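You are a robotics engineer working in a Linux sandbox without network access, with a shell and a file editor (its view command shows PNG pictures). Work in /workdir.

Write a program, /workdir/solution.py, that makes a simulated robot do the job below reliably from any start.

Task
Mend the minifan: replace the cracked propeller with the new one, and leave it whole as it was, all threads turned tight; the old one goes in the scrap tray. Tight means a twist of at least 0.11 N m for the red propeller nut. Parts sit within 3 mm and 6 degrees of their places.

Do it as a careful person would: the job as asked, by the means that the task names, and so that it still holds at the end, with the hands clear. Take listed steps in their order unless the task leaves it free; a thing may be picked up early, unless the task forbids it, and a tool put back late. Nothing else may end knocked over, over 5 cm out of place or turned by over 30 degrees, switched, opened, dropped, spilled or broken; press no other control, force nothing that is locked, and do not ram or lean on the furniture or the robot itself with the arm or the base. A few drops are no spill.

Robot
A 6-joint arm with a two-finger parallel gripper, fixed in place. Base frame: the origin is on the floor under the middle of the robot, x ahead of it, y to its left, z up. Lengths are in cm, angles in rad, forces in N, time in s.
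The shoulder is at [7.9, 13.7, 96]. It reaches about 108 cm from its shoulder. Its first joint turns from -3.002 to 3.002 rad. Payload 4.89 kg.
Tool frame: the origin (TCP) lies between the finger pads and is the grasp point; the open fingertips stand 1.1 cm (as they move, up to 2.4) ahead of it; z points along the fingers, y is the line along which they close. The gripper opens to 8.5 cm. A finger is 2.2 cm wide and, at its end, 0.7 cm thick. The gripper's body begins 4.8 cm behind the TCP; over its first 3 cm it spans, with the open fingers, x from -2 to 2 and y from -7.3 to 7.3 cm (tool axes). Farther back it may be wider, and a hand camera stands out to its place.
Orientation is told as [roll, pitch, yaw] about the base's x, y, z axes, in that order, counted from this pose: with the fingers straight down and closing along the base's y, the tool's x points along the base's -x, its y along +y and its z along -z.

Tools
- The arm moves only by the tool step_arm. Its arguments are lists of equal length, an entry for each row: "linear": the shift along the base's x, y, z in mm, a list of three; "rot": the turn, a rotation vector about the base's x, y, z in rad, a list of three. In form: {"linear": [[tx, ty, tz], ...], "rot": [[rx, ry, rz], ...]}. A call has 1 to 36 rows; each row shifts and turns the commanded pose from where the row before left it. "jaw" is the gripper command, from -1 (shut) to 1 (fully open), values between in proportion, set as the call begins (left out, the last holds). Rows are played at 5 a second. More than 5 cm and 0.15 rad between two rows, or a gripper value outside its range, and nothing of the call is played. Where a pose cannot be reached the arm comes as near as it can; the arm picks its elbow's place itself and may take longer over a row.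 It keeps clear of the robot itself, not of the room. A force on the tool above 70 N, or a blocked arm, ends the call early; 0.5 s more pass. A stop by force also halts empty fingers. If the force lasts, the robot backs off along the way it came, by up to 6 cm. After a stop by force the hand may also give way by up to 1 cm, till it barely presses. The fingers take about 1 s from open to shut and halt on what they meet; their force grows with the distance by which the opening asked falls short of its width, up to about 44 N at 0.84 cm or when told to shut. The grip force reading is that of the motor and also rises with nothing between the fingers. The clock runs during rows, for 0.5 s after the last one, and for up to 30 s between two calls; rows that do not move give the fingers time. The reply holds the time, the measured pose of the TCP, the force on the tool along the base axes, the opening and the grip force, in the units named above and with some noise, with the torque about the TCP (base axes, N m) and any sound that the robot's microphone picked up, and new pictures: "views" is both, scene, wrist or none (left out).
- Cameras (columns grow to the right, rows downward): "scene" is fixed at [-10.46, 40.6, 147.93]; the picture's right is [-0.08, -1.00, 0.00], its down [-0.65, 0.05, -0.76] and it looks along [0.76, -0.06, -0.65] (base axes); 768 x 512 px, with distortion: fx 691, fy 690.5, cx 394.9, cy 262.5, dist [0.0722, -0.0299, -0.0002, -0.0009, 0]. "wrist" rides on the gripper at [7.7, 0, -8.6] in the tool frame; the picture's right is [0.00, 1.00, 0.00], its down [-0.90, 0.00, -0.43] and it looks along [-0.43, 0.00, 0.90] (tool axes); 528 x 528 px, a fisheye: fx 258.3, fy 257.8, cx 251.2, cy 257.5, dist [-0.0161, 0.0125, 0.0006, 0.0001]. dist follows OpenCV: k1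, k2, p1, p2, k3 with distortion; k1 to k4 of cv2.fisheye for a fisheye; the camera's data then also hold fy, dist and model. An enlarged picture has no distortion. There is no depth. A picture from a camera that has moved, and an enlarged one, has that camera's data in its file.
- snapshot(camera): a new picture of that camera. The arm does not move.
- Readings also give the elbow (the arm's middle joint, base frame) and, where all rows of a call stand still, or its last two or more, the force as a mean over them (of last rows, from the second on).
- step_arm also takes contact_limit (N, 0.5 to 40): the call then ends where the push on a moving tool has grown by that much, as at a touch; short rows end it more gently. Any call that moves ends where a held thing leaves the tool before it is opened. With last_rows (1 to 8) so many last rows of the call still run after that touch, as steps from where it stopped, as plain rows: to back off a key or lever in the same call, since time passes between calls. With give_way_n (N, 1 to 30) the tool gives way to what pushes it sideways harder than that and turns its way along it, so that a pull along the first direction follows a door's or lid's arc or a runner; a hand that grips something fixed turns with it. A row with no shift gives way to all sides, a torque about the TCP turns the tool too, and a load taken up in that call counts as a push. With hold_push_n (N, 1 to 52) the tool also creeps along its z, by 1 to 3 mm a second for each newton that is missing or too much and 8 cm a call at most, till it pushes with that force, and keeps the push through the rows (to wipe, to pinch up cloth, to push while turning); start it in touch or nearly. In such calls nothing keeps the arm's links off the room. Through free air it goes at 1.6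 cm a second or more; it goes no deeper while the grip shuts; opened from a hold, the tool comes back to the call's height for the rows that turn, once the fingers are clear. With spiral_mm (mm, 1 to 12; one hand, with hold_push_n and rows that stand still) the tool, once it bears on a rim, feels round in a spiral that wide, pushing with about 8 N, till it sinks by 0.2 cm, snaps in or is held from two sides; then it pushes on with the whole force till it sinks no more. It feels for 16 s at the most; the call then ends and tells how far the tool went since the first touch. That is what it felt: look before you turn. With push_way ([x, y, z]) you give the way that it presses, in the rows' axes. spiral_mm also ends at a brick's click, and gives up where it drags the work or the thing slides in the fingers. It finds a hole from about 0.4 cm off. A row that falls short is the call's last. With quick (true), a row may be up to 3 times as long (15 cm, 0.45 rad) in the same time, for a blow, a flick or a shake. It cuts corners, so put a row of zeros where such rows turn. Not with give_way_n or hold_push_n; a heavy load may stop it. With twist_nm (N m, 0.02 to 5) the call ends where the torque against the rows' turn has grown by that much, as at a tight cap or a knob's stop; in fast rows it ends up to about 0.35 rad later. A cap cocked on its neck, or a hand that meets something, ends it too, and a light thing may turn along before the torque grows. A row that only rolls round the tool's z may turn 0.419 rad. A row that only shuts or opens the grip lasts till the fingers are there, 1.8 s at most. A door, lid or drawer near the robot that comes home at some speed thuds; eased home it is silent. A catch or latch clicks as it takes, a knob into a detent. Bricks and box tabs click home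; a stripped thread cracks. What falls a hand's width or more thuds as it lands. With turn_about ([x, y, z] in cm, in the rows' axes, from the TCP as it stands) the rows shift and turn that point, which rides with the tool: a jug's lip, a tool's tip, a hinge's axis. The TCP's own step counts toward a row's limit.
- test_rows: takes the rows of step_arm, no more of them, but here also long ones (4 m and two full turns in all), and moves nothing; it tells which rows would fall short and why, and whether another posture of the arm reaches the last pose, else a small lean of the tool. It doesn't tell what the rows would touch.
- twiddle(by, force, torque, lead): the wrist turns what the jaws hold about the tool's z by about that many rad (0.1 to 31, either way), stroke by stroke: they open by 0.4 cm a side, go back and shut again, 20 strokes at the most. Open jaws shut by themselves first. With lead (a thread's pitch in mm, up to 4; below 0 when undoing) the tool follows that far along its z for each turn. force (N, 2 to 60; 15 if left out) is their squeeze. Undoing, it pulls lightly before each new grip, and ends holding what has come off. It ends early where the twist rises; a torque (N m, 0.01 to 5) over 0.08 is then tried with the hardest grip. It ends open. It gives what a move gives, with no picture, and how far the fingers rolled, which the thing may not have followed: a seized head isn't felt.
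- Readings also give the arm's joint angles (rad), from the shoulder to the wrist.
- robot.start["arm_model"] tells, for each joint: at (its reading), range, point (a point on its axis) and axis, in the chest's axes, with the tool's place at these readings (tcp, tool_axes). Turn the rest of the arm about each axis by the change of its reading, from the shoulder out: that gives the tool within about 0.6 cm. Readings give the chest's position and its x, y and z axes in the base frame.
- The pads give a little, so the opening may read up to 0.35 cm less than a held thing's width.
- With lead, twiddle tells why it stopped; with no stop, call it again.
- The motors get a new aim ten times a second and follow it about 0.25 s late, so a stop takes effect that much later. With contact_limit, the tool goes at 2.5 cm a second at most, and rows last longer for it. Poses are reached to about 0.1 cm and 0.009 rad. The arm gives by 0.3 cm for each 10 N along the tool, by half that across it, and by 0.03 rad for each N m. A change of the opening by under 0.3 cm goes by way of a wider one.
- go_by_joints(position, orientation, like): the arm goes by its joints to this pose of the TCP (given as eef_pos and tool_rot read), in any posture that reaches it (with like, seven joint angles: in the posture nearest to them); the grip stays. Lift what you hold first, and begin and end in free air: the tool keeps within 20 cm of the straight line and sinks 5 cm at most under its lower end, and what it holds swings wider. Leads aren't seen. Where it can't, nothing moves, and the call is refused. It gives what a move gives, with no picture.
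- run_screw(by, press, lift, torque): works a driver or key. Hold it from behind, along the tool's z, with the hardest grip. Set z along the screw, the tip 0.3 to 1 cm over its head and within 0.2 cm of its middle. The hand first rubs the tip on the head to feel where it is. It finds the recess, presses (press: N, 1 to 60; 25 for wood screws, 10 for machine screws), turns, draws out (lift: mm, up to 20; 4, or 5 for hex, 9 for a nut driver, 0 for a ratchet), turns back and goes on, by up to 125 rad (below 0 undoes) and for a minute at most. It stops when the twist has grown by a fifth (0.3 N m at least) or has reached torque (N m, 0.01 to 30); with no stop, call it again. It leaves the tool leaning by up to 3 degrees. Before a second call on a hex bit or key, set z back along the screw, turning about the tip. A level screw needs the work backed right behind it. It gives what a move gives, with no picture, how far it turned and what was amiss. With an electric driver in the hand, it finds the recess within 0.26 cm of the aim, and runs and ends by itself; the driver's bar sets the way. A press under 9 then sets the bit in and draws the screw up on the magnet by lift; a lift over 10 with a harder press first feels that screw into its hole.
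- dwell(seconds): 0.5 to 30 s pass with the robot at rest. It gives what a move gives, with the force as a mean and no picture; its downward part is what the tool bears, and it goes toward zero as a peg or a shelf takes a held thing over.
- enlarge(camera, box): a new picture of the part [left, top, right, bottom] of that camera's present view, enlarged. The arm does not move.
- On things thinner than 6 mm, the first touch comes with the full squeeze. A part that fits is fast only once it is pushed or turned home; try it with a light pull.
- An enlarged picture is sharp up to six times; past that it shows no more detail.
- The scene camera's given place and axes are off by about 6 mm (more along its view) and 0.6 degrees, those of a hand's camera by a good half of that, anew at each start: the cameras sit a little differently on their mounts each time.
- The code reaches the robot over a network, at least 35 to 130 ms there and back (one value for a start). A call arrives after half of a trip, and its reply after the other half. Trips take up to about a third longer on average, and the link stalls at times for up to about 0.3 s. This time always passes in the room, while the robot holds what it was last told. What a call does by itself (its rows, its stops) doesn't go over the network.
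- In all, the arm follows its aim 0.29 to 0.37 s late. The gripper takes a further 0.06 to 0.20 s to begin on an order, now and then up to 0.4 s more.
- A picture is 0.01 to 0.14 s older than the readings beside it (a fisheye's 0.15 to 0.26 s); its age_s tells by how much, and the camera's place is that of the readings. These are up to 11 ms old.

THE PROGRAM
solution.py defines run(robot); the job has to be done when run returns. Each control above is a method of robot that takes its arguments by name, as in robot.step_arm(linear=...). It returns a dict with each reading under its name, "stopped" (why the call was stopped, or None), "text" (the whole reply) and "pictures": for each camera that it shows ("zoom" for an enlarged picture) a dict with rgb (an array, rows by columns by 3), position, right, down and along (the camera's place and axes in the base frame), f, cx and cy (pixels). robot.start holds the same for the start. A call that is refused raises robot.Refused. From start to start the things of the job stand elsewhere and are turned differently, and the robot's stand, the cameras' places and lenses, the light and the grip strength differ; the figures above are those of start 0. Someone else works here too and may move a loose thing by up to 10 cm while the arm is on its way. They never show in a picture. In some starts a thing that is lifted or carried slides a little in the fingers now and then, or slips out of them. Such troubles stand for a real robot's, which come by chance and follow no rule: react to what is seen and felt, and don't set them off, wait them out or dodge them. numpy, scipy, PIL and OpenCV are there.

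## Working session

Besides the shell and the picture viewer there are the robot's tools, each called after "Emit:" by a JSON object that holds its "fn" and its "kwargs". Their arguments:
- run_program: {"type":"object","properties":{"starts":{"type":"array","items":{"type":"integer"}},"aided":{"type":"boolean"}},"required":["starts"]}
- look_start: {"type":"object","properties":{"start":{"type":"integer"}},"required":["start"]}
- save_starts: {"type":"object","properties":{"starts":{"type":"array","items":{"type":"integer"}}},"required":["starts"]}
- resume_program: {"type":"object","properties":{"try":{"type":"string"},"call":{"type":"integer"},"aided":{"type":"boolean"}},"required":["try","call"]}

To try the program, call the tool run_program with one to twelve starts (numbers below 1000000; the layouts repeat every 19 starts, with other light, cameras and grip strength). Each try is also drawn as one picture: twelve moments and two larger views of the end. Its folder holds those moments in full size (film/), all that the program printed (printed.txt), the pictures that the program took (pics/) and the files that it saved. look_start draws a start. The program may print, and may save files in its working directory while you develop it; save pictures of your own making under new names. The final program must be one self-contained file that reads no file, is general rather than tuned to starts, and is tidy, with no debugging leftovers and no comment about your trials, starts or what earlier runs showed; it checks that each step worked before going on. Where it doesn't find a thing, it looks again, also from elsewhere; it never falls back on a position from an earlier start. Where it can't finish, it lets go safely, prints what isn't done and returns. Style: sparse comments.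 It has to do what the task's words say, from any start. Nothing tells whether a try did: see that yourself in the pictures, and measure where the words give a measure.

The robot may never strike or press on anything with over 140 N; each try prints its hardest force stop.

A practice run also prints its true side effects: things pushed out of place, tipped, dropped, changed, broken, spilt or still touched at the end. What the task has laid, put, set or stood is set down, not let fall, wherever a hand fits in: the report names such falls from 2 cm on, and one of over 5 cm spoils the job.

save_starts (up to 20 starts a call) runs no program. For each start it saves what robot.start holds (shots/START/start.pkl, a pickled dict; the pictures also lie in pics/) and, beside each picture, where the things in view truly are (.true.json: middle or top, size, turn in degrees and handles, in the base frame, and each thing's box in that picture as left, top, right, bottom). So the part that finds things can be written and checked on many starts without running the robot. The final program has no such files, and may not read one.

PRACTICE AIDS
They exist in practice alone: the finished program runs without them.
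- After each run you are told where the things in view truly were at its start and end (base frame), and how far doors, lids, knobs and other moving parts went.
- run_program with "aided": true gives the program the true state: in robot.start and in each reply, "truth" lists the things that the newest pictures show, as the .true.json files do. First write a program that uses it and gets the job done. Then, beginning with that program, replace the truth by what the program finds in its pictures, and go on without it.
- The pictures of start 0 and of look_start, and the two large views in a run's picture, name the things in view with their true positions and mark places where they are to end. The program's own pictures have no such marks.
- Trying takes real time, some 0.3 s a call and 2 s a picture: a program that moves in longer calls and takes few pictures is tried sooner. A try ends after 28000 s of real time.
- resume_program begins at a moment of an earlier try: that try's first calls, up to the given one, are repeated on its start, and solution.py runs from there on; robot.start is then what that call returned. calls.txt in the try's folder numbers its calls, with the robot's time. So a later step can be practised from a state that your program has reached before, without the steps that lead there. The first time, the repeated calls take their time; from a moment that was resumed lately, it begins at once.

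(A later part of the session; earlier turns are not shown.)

View /tmp/m1.png

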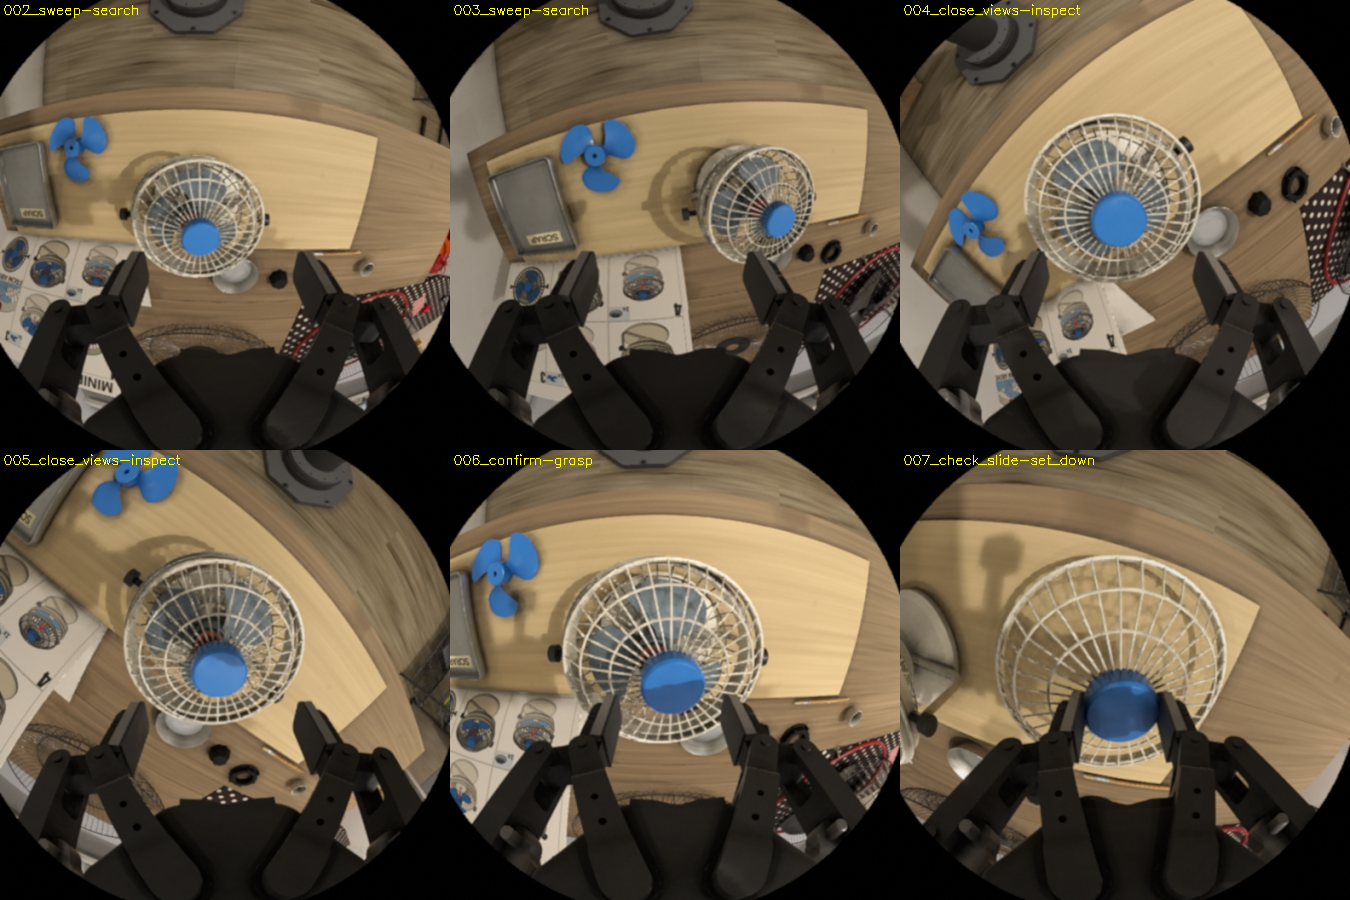

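```bash
cd /workdir/dev2 && wc -l p*.py && cat p1_vision.py
```

```text
  427 p1_vision.py
  123 p2_arm.py
  604 p3_job.py
   99 p4_dev.py
    8 pv.py
 1261 total
"""Replaces the cracked propeller of a minifan. Lengths are in cm, angles in rad."""
from dataclasses import dataclass

import cv2
import numpy as np
from scipy import ndimage
from scipy.spatial.transform import Rotation

UP = np.array([0.0, 0.0, 1.0])


class Mishap(Exception):
    """A step went wrong and has to be begun again."""


# ---------------------------------------------------------------- geometry

def unit(vectors):
    return vectors / (np.linalg.norm(vectors, axis=-1, keepdims=True) + 1e-12)


def flat(vectors):
    return vectors * [1, 1, 0]


def span(a, b):
    return np.linalg.norm(flat(a - b), axis=-1)


def heading(angle):
    return np.stack([np.cos(angle), np.sin(angle), np.zeros_like(angle)], -1)


def wrap(angle, period=2 * np.pi):
    return (angle + period / 2) % period - period / 2


def turned(vector):
    return Rotation.from_rotvec(vector).as_matrix()


class Pose:
    def __init__(self, place, turn=np.eye(3)):
        self.place, self.turn = np.array(place, float), turn

    @staticmethod
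    def of(place, yaw=0.0, lean=np.zeros(3)):
        return Pose(place, turned(lean) @ turned(UP * yaw))

    def __call__(self, points):
        return points @ self.turn.T + self.place

    def __matmul__(self, other):
        return Pose(self(other.place), self.turn @ other.turn)

    def local(self, points):
        return (points - self.place) @ self.turn

    def inverse(self):
        return Pose(-self.place @ self.turn, self.turn.T)

    def shifted(self, vector):
        return Pose(self.place + vector, self.turn)

    @property
    def axis(self):
        return self.turn[:, 2]

    @property
    def lean(self):
        """The rotation vector that tips the vertical onto the axis."""
        about = np.cross(UP, self.axis)
        return unit(about) * np.arctan2(np.linalg.norm(about), self.axis[2])

    @property
    def tilt(self):
        return np.arccos(np.clip(self.axis[2], -1, 1))

    @property
    def yaw(self):
        x, y, _ = turned(-self.lean) @ self.turn[:, 0]
        return np.arctan2(y, x)


def tipped(angle):
    return Pose(np.zeros(3), turned([0, angle, 0]))


# ---------------------------------------------------------------- the things
# A shape's origin is the middle of its top. An edge point holds its place,
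# its tangent and the normals of the two faces that meet there.

def circle(radius, count=48):
    return radius * heading(np.linspace(0, 2 * np.pi, count, endpoint=False))


def lathe(profile, corners, count=72):
    """The edges at some corners of a round part's (radius, height) profile."""
    out, profile = circle(1, count), np.array(profile, float)
    normals = [dr * UP - dz * out for dr, dz in unit(np.diff(profile, axis=0))]
    return np.concatenate([
        np.stack([profile[i, 0] * out + profile[i, 1] * UP, np.cross(UP, out), normals[i - 1], normals[i]], 1)
        for i in corners])


def sheet(outline, shares):
    """The edges of a thin sheet with a clockwise outline."""
    steps = np.diff(outline, axis=0)
    along = unit(steps)
    out = unit(np.cross(UP, along))
    top = np.cross(along, out)
    return np.concatenate([np.stack([outline[:-1] + share * steps, along, out / 1e3 + top, out / 1e3 - top], 1)
                           for share in shares])


@dataclass(eq=False)
class Shape:
    name: str
    edges: list             # pairs of a colour and edge points
    plan: list              # polygons of the view from above
    depth: float            # of that view under the top
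    height: float
    radius: float
    period: float = 0.0     # the turn after which it looks the same; 0 for round things
    width: float = 0.0      # between the fingers
    bites: tuple = (0, 0)   # how far the fingers can reach over its top and over its bottom
    rests: tuple = (0,)     # the tilts at which it can lie, best first

    @property
    def colour(self):
        return self.edges[0][0]

    @property
    def points(self):
        ends = [circle(self.width / 2, 12) - UP * depth for depth in (0, self.height)]
        return np.concatenate([*(edges[::2, 0] for _, edges in self.edges), *ends])

    def yaws(self, step):
        return np.arange(0, self.period or step, step)

    def flipped(self, pose):
        return pose @ Pose(-UP * self.height) @ tipped(np.pi)

    def drawn(self, cell, yaw=0.0):
        half = int((np.abs(np.concatenate(self.plan)).max() * 1.42 + 2) / cell)
        mask = np.zeros((2 * half + 1,) * 2, np.uint8)
        for polygon in self.plan:
            corners = (polygon @ turned(UP * yaw).T)[:, :2] / cell + half
            cv2.fillPoly(mask, [np.int32(corners * 16)], 1, shift=4)
        return mask


BLADE = np.array([
    (-0.48, 1.86, -0.8), (-1.16, 2.65, -0.8), (-2.04, 3.25, -0.83), (-3.13, 3.84, -0.83), (-3.62, 4.3, -0.83),
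    (-3.6, 4.62, -0.84), (-3.41, 5.19, -0.92), (-2.87, 5.83, -1.06), (-1.98, 6.33, -1.21), (-0.97, 6.57, -1.36),
    (0.0, 6.65, -1.51), (1.06, 6.56, -1.65), (2.0, 6.26, -1.78), (2.78, 5.75, -1.9), (3.21, 5.12, -2.01),
    (3.52, 4.05, -2.07), (3.37, 3.38, -2.1), (2.96, 2.81, -2.1), (2.25, 2.21, -2.1), (1.4, 1.55, -2.1)])
BLADES = [BLADE @ turned(UP * k * 2 * np.pi / 3).T for k in range(3)]
BLADE_EDGES = np.concatenate([sheet(blade, (0.25, 0.75)) for blade in BLADES])
TRAY_RIM = np.array([(-8.25, 9.5, 0), (8.25, 9.5, 0), (8.25, -9.5, 0), (-8.25, -9.5, 0), (-8.25, 9.5, 0)])
KNOB_PROFILE = [(0, 0), (2.1, 0), (2.2, -0.1), (2.2, -1.2), (0, -1.2)]
RIM_PROFILE = [(8.2, -3.3), (8.57, -3.38), (8.43, -4.25), (8.2, -4.25)]
NUT_PROFILE = [(0, 0), (1.18, -0.17), (1.28, -0.58), (1.23, -1.9), (0, -1.9)]
RING_PROFILE = [(7.77, -2.66), (7.85, -0.55), (8.2, -0.55), (8.47, -1.1), (8.2, -2.66), (7.77, -2.66), (7.85, -0.55)]


def propeller(name, colour, rests):
    return Shape(name, [(colour, BLADE_EDGES)], [*BLADES, circle(1.7)], depth=1.4, height=2.4, radius=6.7,
                 period=2 * np.pi / 3, width=3.4, bites=(0.8, 0.45), rests=rests)


KNOB = Shape('guard knob', [('blue', lathe(KNOB_PROFILE, (1, 2)))], [circle(2.2)], depth=0.3, height=1.2, radius=2.2)
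GUARD = Shape('guard', [('blue', lathe(KNOB_PROFILE, (1, 2, 3))), ('pale', lathe(RIM_PROFILE, (1, 2)))], KNOB.plan,
              depth=0.3, height=4.4, radius=8.5, width=4.4, bites=(1.2, 0))
NUT = Shape('nut', [('red', lathe(NUT_PROFILE, (1, 2, 3)))], [circle(1.3)], depth=0.8, height=1.9, radius=1.3,
            width=2.6, bites=(1.5, 1.5), rests=(0, np.pi / 2, -np.pi / 2, np.pi))
OLD = propeller('cracked propeller', 'slate', (0, np.pi))
NEW = propeller('new propeller', 'blue', (0,))
TRAY = Shape('scrap tray', [('pale', sheet(TRAY_RIM, np.linspace(0.1, 0.9, 24)))], [TRAY_RIM],
             depth=0.3, height=2.2, radius=12.6, period=np.pi)
FAN = Shape('fan', [('pale', lathe(RING_PROFILE, (2, 3, 5), 120))],
            [np.concatenate([circle(8.3), circle(8.3)[:1], circle(7.3)[:1], circle(7.3)[::-1]])],
            depth=1.3, height=11.1, radius=8.5)


# ---------------------------------------------------------------- pictures

def ramp(values, low, high):
    return np.clip((values - low) / (high - low), 0, 1)


def finger_reach(width):
    """How far the fingertips stand ahead of the grasp point."""
    return 2.4 - 1.3 * (max(width - 1.2, 0) / 7.3) ** 2.3


@dataclass
class Tuning:
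    """What is learnt about a camera: its error on the mount, and the blueness of the wood and the knob."""
    mount: np.ndarray
    wood: float = -0.2
    blue: float = 0.5


class View:
    """A picture with its camera and, for the wrist's, the hand and its load."""

    def __init__(self, picture, tuning, hand=None, width=0.0, load=None):
        self.picture, self.tuning, self.hand, self.width, self.load = picture, tuning, hand, width, load
        self.given = Pose(picture['position'], np.array([picture[k] for k in ('right', 'down', 'along')], float).T)
        r, g, b = cv2.split(cv2.GaussianBlur(picture['rgb'].astype(np.float32), (0, 0), 0.8))
        total = r + g + b + 30
        self.blueness, self.redness, self.straw = (2 * b - r - g) / total, (r - g) / total, (2 * g - r - b) / total
        self.light = np.log(total)

    @property
    def camera(self):
        return self.given @ Pose(self.tuning.mount[:3], turned(self.tuning.mount[3:]))

    def project(self, points):
        lens = self.picture
        x, y, z = np.moveaxis(self.camera.local(points), -1, 0)
        if lens.get('model') == 'fisheye':
            radius = np.hypot(x, y) + 1e-9
            angle = np.arctan2(radius, z)
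            scale = np.where(angle < 1.12, angle * np.polyval([*lens['dist'][::-1], 1], angle ** 2), 9) / radius
        else:
            z = np.maximum(z, 1e-3)
            k1, k2 = lens['dist'][:2] if lens.get('model') == 'radial' else (0, 0)
            square = np.minimum((x * x + y * y) / z ** 2, 1)
            scale = (1 + k1 * square + k2 * square ** 2) / z
        return np.stack([lens['cx'] + lens['f'] * x * scale, lens['cy'] + lens.get('fy', lens['f']) * y * scale], -1)

    def hidden(self, points):
        """Which points lie behind the hand or its load."""
        if self.hand is None:
            return np.zeros(points.shape[:-1], bool)
        eye, ends = self.hand.local(self.camera.place), self.hand.local(points)
        hidden = np.zeros(points.shape[:-1], bool)
        for plane in (-2.0, -1.2, -0.4, 0.4, 1.2):
            share = (plane - eye[0]) / np.maximum(ends[..., :1] - eye[0], plane - eye[0])
            x, y, z = np.moveaxis(eye + share * (ends - eye), -1, 0)
            aside, over = np.abs(y) - self.width / 2, z + finger_reach(self.width)
            pad = (x > -1.25) & (aside > -0.15) & (over > -0.2)
            link = (x > -2.05) & (z > np.clip(1.6 - 1.5 * aside, 1.6, 4.4))
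            hidden |= (pad | link) & (aside < 1.1 + 0.5 * over)
        if self.load:
            shape, pose = self.load
            eye, ends = pose.local(self.camera.place), pose.local(points)
            share = (eye[2] + 0.7 * shape.height) / np.maximum(eye[2] - ends[..., 2:], 1e-3)
            hidden |= span(eye + share * (ends - eye), 0) < shape.radius + 0.8
        return hidden

    def sample(self, image, points):
        """An image's values at a grid of points, NaN where they aren't seen."""
        pixels = np.clip(self.project(points), -9, 9999).astype(np.float32)
        values = cv2.remap(image, pixels, None, cv2.INTER_LINEAR, borderValue=np.nan)
        return np.where(self.hidden(points), np.nan, values)

    def tint(self, colour):
        if colour == 'red':
            return self.redness * 2.5
        return (self.blueness - self.tuning.wood) / (self.tuning.blue - self.tuning.wood)


# Per colour: the least step of tint at an edge, where the tint sets in, and where it gives out.
COLOURS = {'blue': (0.2, (0.55, 0.8), (8, 9)), 'red': (0.2, (0.4, 0.7), (8, 9)),
           'slate': (0.07, (0.24, 0.36), (0.62, 0.8)), 'pale': (0.04, (0.03, 0.14), (0.4, 0.6))}

# How far a fit may move a pose along and about three axes.
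LYING = [1, 1, 1e-3, 1e-3, 1e-3, 0.2]
STANDING = [3, 3, 3, 1e-3, 1e-3, 0.2]
LOOSE = [2, 2, 2, 0.4, 0.4, 0.4]
SLID = [0.3, 0.02, 0.3, 1e-3, 1e-3, 0.02]
SWUNG = [0.3, 0.02, 0.3, 1e-3, 0.2, 0.02]


def likeness(tint, colour):
    _, onset, end = COLOURS[colour]
    return ramp(tint, *onset) - ramp(tint, *end)


def measure(view, colour, edges, pose, reach):
    """Seeks a model's outline in a view: its points, normals, offsets, whether found, and a pixel's size."""
    points = pose(edges[:, 0])
    tangents, first, second = np.moveaxis(edges[:, 1:] @ pose.turn.T, 1, 0)
    sight = points - view.camera.place
    pixel = np.median(np.linalg.norm(sight, axis=1)) / view.picture['f']
    normals = unit(np.cross(tangents, sight))
    normals *= np.sign(np.sum(normals * (first + second), 1))[:, None]
    step = max(0.6 * pixel, reach / 25)
    count = int(reach / step) + 2
    offsets = step * np.arange(-count - 3, count + 4)
    tint = view.sample(view.tint(colour), points[:, None] + normals[:, None] * offsets[:, None])
    outline = np.sum(first * sight, 1) * np.sum(second * sight, 1) < 0
    seen = outline & np.isfinite(tint[:, count:count + 7]).all(1)
    tint, offsets = tint[seen], offsets[3:-3]
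    drop = np.nan_to_num(tint[:, :-6] - tint[:, 6:])
    fitting = np.nan_to_num(likeness(tint[:, :-6], colour)) > (0 if colour != 'pale' else -1)
    peak = np.clip(np.argmax(np.minimum(drop, 6 * COLOURS[colour][0]) * fitting
                             * np.exp(-0.5 * (offsets / (count * step)) ** 2), 1), 1, len(offsets) - 2)
    rows = np.arange(len(peak))
    near = np.clip(peak[:, None] + np.arange(-4, 5), 0, len(offsets) - 1)
    weights = np.maximum(drop[rows[:, None], near] - 0.6 * drop[rows[:, None], near].max(1, keepdims=True), 1e-9)
    found = (drop[rows, peak] > COLOURS[colour][0]) & fitting[rows, peak]
    return points[seen], normals[seen], np.sum(weights * offsets[near], 1) / weights.sum(1), found, pixel


def robust_step(slopes, offsets, weights, scale, spread, drift):
    """A least-squares step that discounts stray edges; spread and drift describe the prior."""
    prior = 1 / np.asarray(spread) ** 2
    step = np.zeros(len(prior))
    for width in (3, 1, 0.5, 0.35, 0.35, 0.35):
        trust = weights / (1 + ((offsets - slopes @ step) / (scale * width)) ** 2) ** 2
        step = np.linalg.solve(slopes.T @ (slopes * trust[:, None]) + np.diag(prior),
                               slopes.T @ (trust * offsets) - prior * drift)
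    return step


def fit(views, shape, pose, spread, reach, frame=np.eye(3), rough=False):
    """Fits a shape's pose to views, spread being the leeway along and about the frame's axes.

    Gives the pose and the share of its outline that the views bear out.
    """
    drift = np.zeros(6)
    for reach in np.geomspace(reach, 0.15, 5)[[0, 0, 1, 2, 3] if rough else [0, 0, 1, 2, 3, 4, 4]]:
        slopes, offsets, weights, matches = [], [], [], []
        for colour, edges in shape.edges:
            edges, match = edges[::3 if rough else 1], []
            for view in views:
                points, normals, offset, found, pixel = measure(view, colour, edges, pose, reach)
                slopes.append(np.hstack([normals @ frame, np.cross(points - pose.place, normals) @ frame]))
                offsets.append(offset)
                weights.append(found / (0.04 + 2 * pixel) ** 2)
                match.extend(found & (np.abs(offset) < 0.07 + pixel))
            matches.append(np.sum(match) / max(len(match), 0.2 * len(edges)))
        step = robust_step(np.vstack(slopes), np.hstack(offsets), np.hstack(weights), reach, spread, drift)
        drift += step
        pose = Pose(pose.place + frame @ step[:3], turned(frame @ step[3:]) @ pose.turn)
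    return pose, np.mean(matches)


def ranked(fits):
    return sorted(fits, key=lambda pair: -pair[1])


def fit_any_way_up(views, shape, guess):
    """Fits a thing from all attitudes, unless it plainly lies as guessed."""
    fits = [fit(views, shape, guess, LOOSE, 2.0)]
    if fits[0][1] < 0.85:
        starts = [Pose.of(guess(-UP * shape.depth), yaw, lean) @ Pose(UP * shape.depth)
                  for tilt in np.linspace(0, np.pi, 8) for lean in circle(tilt, 1 + int(13 * np.sin(tilt)))
                  for yaw in shape.yaws(0.35)]
        rough = ranked(fit(views, shape, start, LOOSE, 2.0, rough=True) for start in starts)
        fits += [fit(views, shape, pose, LOOSE, 1.0) for pose, _ in rough[:12]]
    return ranked(fits)[0]


def ground(centre, half, cell, height):
    ticks = np.arange(-half, half + cell / 2, cell)
    x, y = np.meshgrid(centre[0] + ticks, centre[1] + ticks)
    return np.stack([x, y, np.full_like(x, height)], -1)


def candidates(views, shape, centre, half, tops, count=3):
    """Upright poses at which a shape's plan best matches the views, trying its top at several heights."""
    cell = max(0.25 if shape.radius < 9 else 0.5, half / 160)
    yaws, kernels = shape.yaws(0.15), []
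    for yaw in yaws:
        inside = shape.drawn(cell, yaw)
        gap = ndimage.distance_transform_edt(inside == 0) * cell
        around = (gap > 0.3) & (gap < 1.6)
        kernels.append(np.float32(inside / inside.sum() - around / around.sum()))
    peaks = []
    for top in tops:
        grid = ground(centre, half, cell, top - shape.depth)
        maps = np.array([likeness(view.sample(view.tint(shape.colour), grid), shape.colour) for view in views])
        plan = np.float32((np.nansum(maps, 0) + 0.03) / (np.isfinite(maps).sum(0) + 0.1))
        scores = np.array([cv2.filter2D(plan, -1, kernel) for kernel in kernels])
        best = scores.max(0)
        for i, j in np.argwhere((best > 0.25) & (best == ndimage.maximum_filter(best, int(4 / cell)))):
            peaks.append((best[i, j], Pose.of(grid[i, j] + UP * shape.depth, yaws[scores[:, i, j].argmax()])))
    chosen = []
    for _, pose in sorted(peaks, key=lambda peak: -peak[0]):
        if len(chosen) < count and all(np.linalg.norm(pose.place - other.place) > 3.5 for other in chosen):
            chosen.append(pose)
    return chosen


def calibrate(views, knob):
    """Finds the knob's place together with the error of the views' common camera mount."""
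    tuning, (colour, edges) = views[0].tuning, KNOB.edges[0]
    spread = [9, 9, 9, 0.4, 0.4, 0.4, 0.008, 0.008, 0.008]
    for reach in (1.2, 0.9, 0.5, 0.3, 0.2, 0.15, 0.15):
        slopes, offsets, found = [], [], []
        for view in views:
            points, normals, offset, match, _ = measure(view, colour, edges, Pose(knob), reach)
            camera = view.camera
            slopes.append(np.hstack([normals, -normals @ camera.turn,
                                     np.cross(normals, points - camera.place) @ camera.turn]))
            offsets.append(offset)
            found.append(match)
        offsets, found = np.hstack(offsets), np.hstack(found)
        step = robust_step(np.vstack(slopes), offsets, found / 0.04 ** 2, reach, spread, np.r_[0, 0, 0, tuning.mount])
        knob, tuning.mount = knob + step[:3], tuning.mount + step[3:]
    return knob, np.sum(found & (np.abs(offsets) < 0.06)) / max(len(found), 20 * len(views))


def find_board(view, fan):
    """The board under the fan as a pose and half sizes, and the places of whatever else lies on it."""
    grid = ground(fan, 50, 0.5, fan[2] - FAN.height)
    away, straw = span(grid, fan), view.sample(cv2.blur(view.straw, (3, 3)), grid)
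    tint, red = view.sample(view.tint('blue'), grid), view.sample(view.redness, grid) > 0.2
    wood = (tint < 0.12) & ~red
    if np.sum(wood & (away < 30)) < 2000:
        raise Mishap('no wood is seen around the fan')
    low, high = np.percentile(straw[wood & (away < 30)], [25, 75])
    labels, _ = ndimage.label(ndimage.binary_opening(wood & (straw > low + min(0.015, (high - low) / 2)), iterations=2))
    mask = np.isin(labels, 1 + np.flatnonzero(np.bincount(labels[away < 20])[1:] > 60))
    if mask.sum() < 1500:
        raise Mishap('the board under the fan is not seen')
    centre, sizes, degrees = cv2.minAreaRect(np.float32(grid[mask][:, :2]))
    board = Pose.of([*centre, grid[0, 0, 2]], np.radians(degrees + 90 * (sizes[1] > sizes[0])))
    halves = np.sort(sizes)[::-1] / 2
    inside = (np.abs(board.local(grid)[..., :2]) < halves - 1).all(-1)
    clutter = ndimage.binary_opening((tint > 0.33) | red) & inside & (away > 2 * FAN.radius)
    return board, halves, grid[::2, ::2][clutter[::2, ::2]]
```

```bash
cd /workdir/dev2 && cat p2_arm.py && cat p4_dev.py && cat build.sh && cat x_drop.py && cat x1.py
```

```text
# ---------------------------------------------------------------- the arm

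GIVE = 0.05             # cm for each N that the hand presses with


def hand_balls(opening):
    """Balls that enclose the hand, as places in its frame and radii."""
    side = [(x, opening / 2 + 0.35, 0.55 - finger_reach(opening), 0.55) for x in (-0.6, 0.6)]
    side = np.array([*side, (0, opening / 2 + 1.2, 1.6, 1.4), (0, 5.3, 5.2, 2.1)])
    return np.vstack([side, side * [1, -1, 1, 1], (0, 0, 9.5, 4.6), (-7.7, 0, 9.5, 3.4), (0, 0, 16, 5), (0, 0, 23, 6.5)])


class Arm:
    """Moves the hand, whose frame has z up along the fingers and y across them."""

    def __init__(self, robot):
        self.robot, self.reading = robot, robot.start
        self.aim, self.doubt = self.pose, 1.0
        model = robot.start['arm_model']
        points, axes = np.array(model['point']), np.array(model['axis'])
        self.pivot = points[0] + robot.start['chest position']
        self.aside = (points[6] - points[0]) @ axes[1]
        self.length = np.linalg.norm(np.cross(np.diff(points[[1, 3, 4]], axis=0), axes[1]), axis=1).sum()
        self.link = abs((points[6] - points[4]) @ axes[5])
        self.wrist = abs((points[5] - model['tcp']) @ axes[6])

    @property
    def pose(self):
        return Pose(self.reading['eef_pos'], Rotation.from_euler('xyz', self.reading['tool_rot']).as_matrix())

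    @property
    def width(self):
        return self.reading['width']

    @property
    def twist(self):
        return self.reading['wrist_torque'][2]

    def bearing(self, places):
        """The yaw at which the last joint is in the middle of its range."""
        x, y, _ = np.moveaxis(places - self.pivot, -1, 0)
        return np.arctan2(y, x) - np.arcsin(self.aside / np.maximum(np.hypot(x, y), self.aside))

    def slack(self, places, axis=UP):
        """How much farther the arm could stretch."""
        wrists = places + self.wrist * axis
        out = heading(self.bearing(wrists))
        slope = np.arctan2(out @ axis, axis[2])
        return self.length - np.hypot(np.sum((wrists - self.pivot) * out, -1) - self.link * np.cos(slope),
                                      wrists[..., 2] - self.pivot[2] + self.link * np.sin(slope))

    def within_reach(self, pose):
        place = pose.place.copy()
        while self.slack(place, pose.axis) < 0.15 and span(place, self.pivot) > 40:
            place -= 0.1 * unit(flat(place - self.pivot))
        return Pose(place, pose.turn)

    def follow(self, path, **options):
        """Goes through poses, one a row; tells whether it came to the end."""
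        for first in range(0, len(path), 36):
            poses = [self.aim, *path[first:first + 36]]
            self.reading = self.robot.step_arm(
                linear=[(10 * (b.place - a.place)).tolist() for a, b in zip(poses, poses[1:])],
                rot=[Rotation.from_matrix(b.turn @ a.turn.T).as_rotvec().tolist() for a, b in zip(poses, poses[1:])],
                **options)
            self.update_aim(poses[0], poses[-1], 'hold_push_n' in options)
            if self.reading['stopped']:
                return False
        return True

    def update_aim(self, start, end, creeps):
        """Keeps track of the commanded pose, to which the rows are relative; the readings scatter about it."""
        measured, stopped = self.pose, self.reading['stopped'] or ''
        if "row's line" in stopped:
            way = unit(end.place - start.place)
            end, self.doubt = Pose(start.place + way * (way @ (measured.place - start.place)), start.turn), 0.5
        elif stopped or 'out of reach' in self.reading['text']:
            end, self.doubt = measured, 0.5
        elif creeps:
            sunk = end.axis @ (end.place - measured.place + GIVE * np.array(self.reading['wrist_force']))
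            end, self.doubt = end.shifted(-sunk * end.axis), 1.0
        elif np.linalg.norm(self.reading['wrist_force']) < 2:
            gain = self.doubt / (self.doubt + 1)
            turn = Rotation.from_matrix(measured.turn @ end.turn.T).as_rotvec()
            end = Pose(end.place + gain * (measured.place - end.place), turned(gain * turn) @ end.turn)
            self.doubt = gain + 0.01
        self.aim = end

    def move(self, goal, step=4.5, rest=0, **options):
        start, goal = self.aim, self.within_reach(goal)
        ends = np.array([[*pose.place, self.bearing(pose.place) + wrap(pose.yaw - self.bearing(pose.place)), *pose.lean]
                         for pose in (start, goal)])
        change = ends[1] - ends[0]
        count = int(max(np.linalg.norm(change[:3]) / step, (abs(change[3]) + np.linalg.norm(change[4:])) / 0.14)) + 1
        path = [Pose.of(row[:3], row[3], row[4:]) for row in np.linspace(*ends, count + 1)[1:]]
        return self.follow(path + [goal] * rest, **options)

    def shift(self, vector, step=4.5, **options):
        return self.move(self.aim.shifted(vector), step, **options)

    def spin(self, angle, step, pitch=0.0, press=0.0, about=None, **options):
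        """Turns about the hand's own axis or that of another pose, along a thread and pressing on it."""
        about = about or self.aim
        grip = about.inverse() @ self.aim
        path = [about @ Pose.of(UP * pitch * turn / (2 * np.pi), turn) @ grip
                for turn in np.linspace(0, angle, int(abs(angle) / step) + 2)]
        pressed = [pose.shifted(-UP * GIVE * press) for pose in path]
        arrived = self.follow([*pressed, path[-1]] if press else path[1:], **options)
        self.doubt = 1.0 if press else self.doubt
        return arrived

    def roll_to(self, angle):
        """Rolls the hand to that angle from the middle of the last joint's range."""
        self.spin(angle + self.reading['joint angles'][6], 0.4)

    def grip(self, opening):
        self.follow([self.aim], jaw=jaw(opening))


def jaw(opening):
    return float(np.clip(opening / 4.25 - 1, -1, 1))


# ================================================================ DEV HOOKS
import pickle as _pk, sys as _sys, traceback as _tb
_S = dict(n=0, T={}, job=None, calls=0)
_N = {'guard': 'small wire guard', 'guard knob': 'small wire guard', 'nut': 'red propeller nut', 'cracked propeller': 'cracked propeller', 'new propeller': 'new propeller', 'fan': 'desk minifan', 'scrap tray': 'scrap tray'}
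def _r(x, n=2): return str(np.round(np.asarray(x, float), n).tolist()).replace(' ', '')
def _who(skip=('follow', 'move', 'go', 'shift', 'lift', 'spin', 'grip', 'look', '<genexpr>', '<listcomp>', 'persist', 'ranked', 'mend', '<module>', 'run', '_run')):
    f, out = _sys._getframe(2), []
    while f and len(out) < 2:
        if f.f_code.co_name not in skip and not f.f_code.co_name.startswith('_'): out.append(f.f_code.co_name)
        f = f.f_back
    return '<'.join(out)
def _true(shape):
    t = _S['T'].get(_N[shape.name])
    if t is None: return None, None
    y = np.radians(t['yaw'] + 45)
    if shape is TRAY: return Pose.of(np.r_[t.get('top', t.get('centre'))[:2], 75.1], np.radians(t['yaw'])), 0
    c = np.r_[t['centre'][:2], t['foot_top_z'][1]]
    if shape.period: c = c - turned(UP * y) @ [-.07, -.37, 0]
    return Pose.of(c, y), t['tilt']
def _err(shape, p):
    t, tilt = _true(shape)
    return '' if t is None else 'ERR %s truetilt %s' % (_r(p.place - t.place), tilt)
_follow, _look, _fit, _cal, _slide, _run = Arm.follow, Job.look, fit, calibrate, Job.check_slide, run
def _f(self, path, **o):
    ok = _follow(self, path, **o); l = self.reading
    x = [s for s in l['text'].split('\n') if s.startswith(('heard', 'out of')) or ('hold_push_n' in o and ':' in s and s.split(':')[0] not in l)]
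    print('%6.1f %s n%d %s %s y%.2f e%s F%s T%.2f w%.2f %s %s' % (l['t'], _who(), len(path), ''.join(k[0] for k in o), _r(l['eef_pos']), self.pose.yaw, _r(self.pose.place - path[-1].place), _r(l['wrist_force'], 1), l['wrist_torque'][2], l['width'], (l['stopped'] or '')[11:(300 if 'spiral_mm' in o else 40)], ' '.join(x)[:200 if 'hold_push_n' in o else 50]))
    return ok
class _Robot:
    def __init__(s, r): s.r = r
    def __getattr__(s, k):
        f = getattr(s.r, k)
        if k in ('start', 'Refused'): return f
        def g(**kw):
            _S['calls'] += 1
            rep = f(**kw)
            if k in ('snapshot', 'enlarge'): _S['T'] = {t['name']: t for t in rep.get('truth', [])}
            return rep
        return g
def _l(self, *a, **k):
    v = _look(self, *a, **k); _S['n'] += 1
    pic = dict(v.picture); pic['rgb'] = cv2.imencode('.png', pic['rgb'])[1]
    _pk.dump(dict(picture=pic, hand=(v.hand.place, v.hand.turn), width=v.width, truth=_S['T'], load=self.load and (self.load.name, self.in_hand.place, self.in_hand.turn), tuning=(self.tuning.mount, self.tuning.wood, self.tuning.blue)), open('%03d_%s.pkl' % (_S['n'], _who().replace('<', '-')), 'wb'))
    print('  PIC', _S['n'], _who())
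    return v
def fit(views, shape, pose, spread, *a, **k):
    p, q = _fit(views, shape, pose, spread, *a, **k)
    if _who().split('<')[0] not in ('knob_guesses', 'uncover_old', 'fit_any_way_up', 'check_slide', 'survey') and (q > 0.4 or 'spot_on' not in _who()):
        print('    fit', _who(), shape.name, _r(p.place), 'moved', _r(p.place - pose.place), 'tilt %.1f q %.2f' % (np.degrees(p.tilt), q), _err(shape, p))
    return p, q
_any = fit_any_way_up
def fit_any_way_up(views, shape, pose):
    p, q = _any(views, shape, pose)
    print('    ANY', _who(), shape.name, _r(p.place), 'from', _r(pose.place, 1), 'axis', _r(p.axis), 'tilt %.1f q %.2f' % (np.degrees(p.tilt), q), _err(shape, p))
    return p, q
def calibrate(views, knob):
    k, q = _cal(views, knob); t = views[0].tuning
    print('    CAL', _r(k), 'q %.2f' % q, _r(t.mount, 3), _r([t.wood, t.blue]), _err(GUARD, Pose(k)))
    return k, q
def _s(self):
    was = self.in_hand; _slide(self); h = self.arm.pose
    print('    SLIDE', self.load.name, _r(self.in_hand.place), 'tilt %.1f' % np.degrees(self.in_hand.tilt), 'was', _r(was.place), 'true', _true(self.load)[0] and _r(h.local(_true(self.load)[0].place)), _true(self.load)[1])
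Arm.follow, Job.look, Job.check_slide = _f, _l, _s
_SH = {x.name: x for x in (GUARD, NUT, OLD, NEW, TRAY, FAN, KNOB)}
def _enc(x):
    if isinstance(x, Pose): return ('@P', x.place.tolist(), x.turn.tolist())
    if isinstance(x, Shape): return ('@S', x.name)
    if isinstance(x, np.ndarray): return ('@A', x.tolist(), x.shape)
    if isinstance(x, np.generic): return x.item()
    if isinstance(x, dict): return ('@D', [(_enc(k), _enc(v)) for k, v in x.items() if k not in ('rgb', 'pictures', 'truth', 'robot', 'arm', 'tuning', 'first_view')])
    if isinstance(x, (list, tuple, set)): return ('@L' if not isinstance(x, set) else '@E', [_enc(v) for v in x])
    return x
def _dec(x):
    if not isinstance(x, tuple): return x
    return {'@P': lambda: Pose(x[1], np.array(x[2])), '@S': lambda: _SH[x[1]], '@A': lambda: np.array(x[1]).reshape(x[2]), '@D': lambda: {_dec(k): _dec(v) for k, v in x[1]}, '@L': lambda: [_dec(v) for v in x[1]], '@E': lambda: {_dec(v) for v in x[1]}}[x[0]]()
def _save(job, name):
    if _STATE and not _S.get('keep'): return print('STATE', _S['calls'], name)
    open('state_%d_%s.txt' % (_S['calls'], name), 'w').write(repr(_enc([_S['calls'], job.__dict__, job.arm.__dict__, job.tuning.__dict__, job.first_view.picture, job.first_view.hand])))
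    print('STATE', _S['calls'], name)
def _restore(robot, text):
    _S['calls'], j, a, t, pic, hand = _dec(text)
    job, arm = Job.__new__(Job), Arm.__new__(Arm); arm.doubt = 0.2
    job.__dict__.update(j); arm.__dict__.update(a); job.robot = arm.robot = robot; job.arm = arm; job.tuning = Tuning(**t)
    job.first_view = View(dict(pic, rgb=np.zeros((528, 528, 3), np.uint8)), job.tuning, hand)
    return job
def _wrap(name):
    f = getattr(Job, name)
    def _w(self, *a):
        _save(self, name); return f(self, *a)
    setattr(Job, name, _w)
for _n in ('mend', 'uncover_old', 'scrap_old', 'mount_new', 'start_nut', 'tighten_nut', 'mount_guard', 'withdraw'): _wrap(_n)
_STATE = None
def run(robot):
    try:
        if _STATE: _experiment(_restore(_Robot(robot), _STATE))
        else: _run(_Robot(robot))
    except Exception: print(_tb.format_exc()); raise
# build.sh [final | statefile experiment.py]
cd /workdir/dev2
cat p1_vision.py p2_arm.py p3_job.py > core.py
if [ "$1" = final ]; then cp core.py ../solution.py; else cat core.py p4_dev.py > ../solution.py; fi
if [ -n "$2" ]; then (echo "_STATE = $(cat $1)"; cat $2) >> ../solution.py; fi
python -c "import ast;ast.parse(open('../solution.py').read())"; wc -l core.py

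def _truth(job, shape, tag):
    t = job.robot.snapshot(camera='wrist').get('truth', [])
    print('##', tag, [(x['name'], x.get('centre'), x.get('tilt'), x.get('yaw')) for x in t if x['name'] in (_N[shape.name], 'desk minifan')])
def _drop(job, shape, u, v, lean=0.0):
    print('######## DROP', shape.name, u, v, lean)
    def get():
        job.free_hand(); job.fetch(shape); job.require_upright(); return True
    if not job.persist(get): return False
    U, V = np.array([1, -1, 0]) / 2 ** .5, np.array([1, 1, 0]) / 2 ** .5
    job.travel(job.over(job.fan + u * U + v * V, job.ceiling, 0, lean))
    job.arm.grip(shape.width + 1.0); job.arm.follow([job.arm.aim] * 5); job.arm.grip(0); job.load = None
    _truth(job, shape, 'landed')
    def back():
        job.free_hand(); job.put_aside(shape); return True
    ok = job.persist(back)
    _truth(job, shape, 'recovered' if ok else 'FAILED')
    return ok

def _truth(job, shape, tag):
    t = job.robot.snapshot(camera='wrist').get('truth', [])
    print('##', tag, [(x['name'], x.get('centre'), x.get('tilt'), x.get('yaw')) for x in t if x['name'] in (_N[shape.name], 'desk minifan')])
def _drop(job, shape, u, v, lean=0.0):
    print('######## DROP', shape.name, u, v, lean)
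    def get():
        job.free_hand(); job.fetch(shape); job.require_upright(); return True
    if not job.persist(get): return False
    U, V = np.array([1, -1, 0]) / 2 ** .5, np.array([1, 1, 0]) / 2 ** .5
    job.travel(job.over(job.fan + u * U + v * V, job.ceiling, 0, lean))
    job.arm.grip(shape.width + 1.0); job.arm.follow([job.arm.aim] * 5); job.arm.grip(0); job.load = None
    _truth(job, shape, 'landed')
    def back():
        job.free_hand(); job.put_aside(shape); return True
    ok = job.persist(back)
    _truth(job, shape, 'recovered' if ok else 'FAILED')
    return ok
def _experiment(job):
    global ATTEMPTS
    ATTEMPTS = 4
    for u, v in ((-1, 0), (-3, .5), (-6, 0), (-15, 0), (-12, 1), (-9, 0), (5, -5)):
        if not _drop(job, GUARD, u, v): break
```

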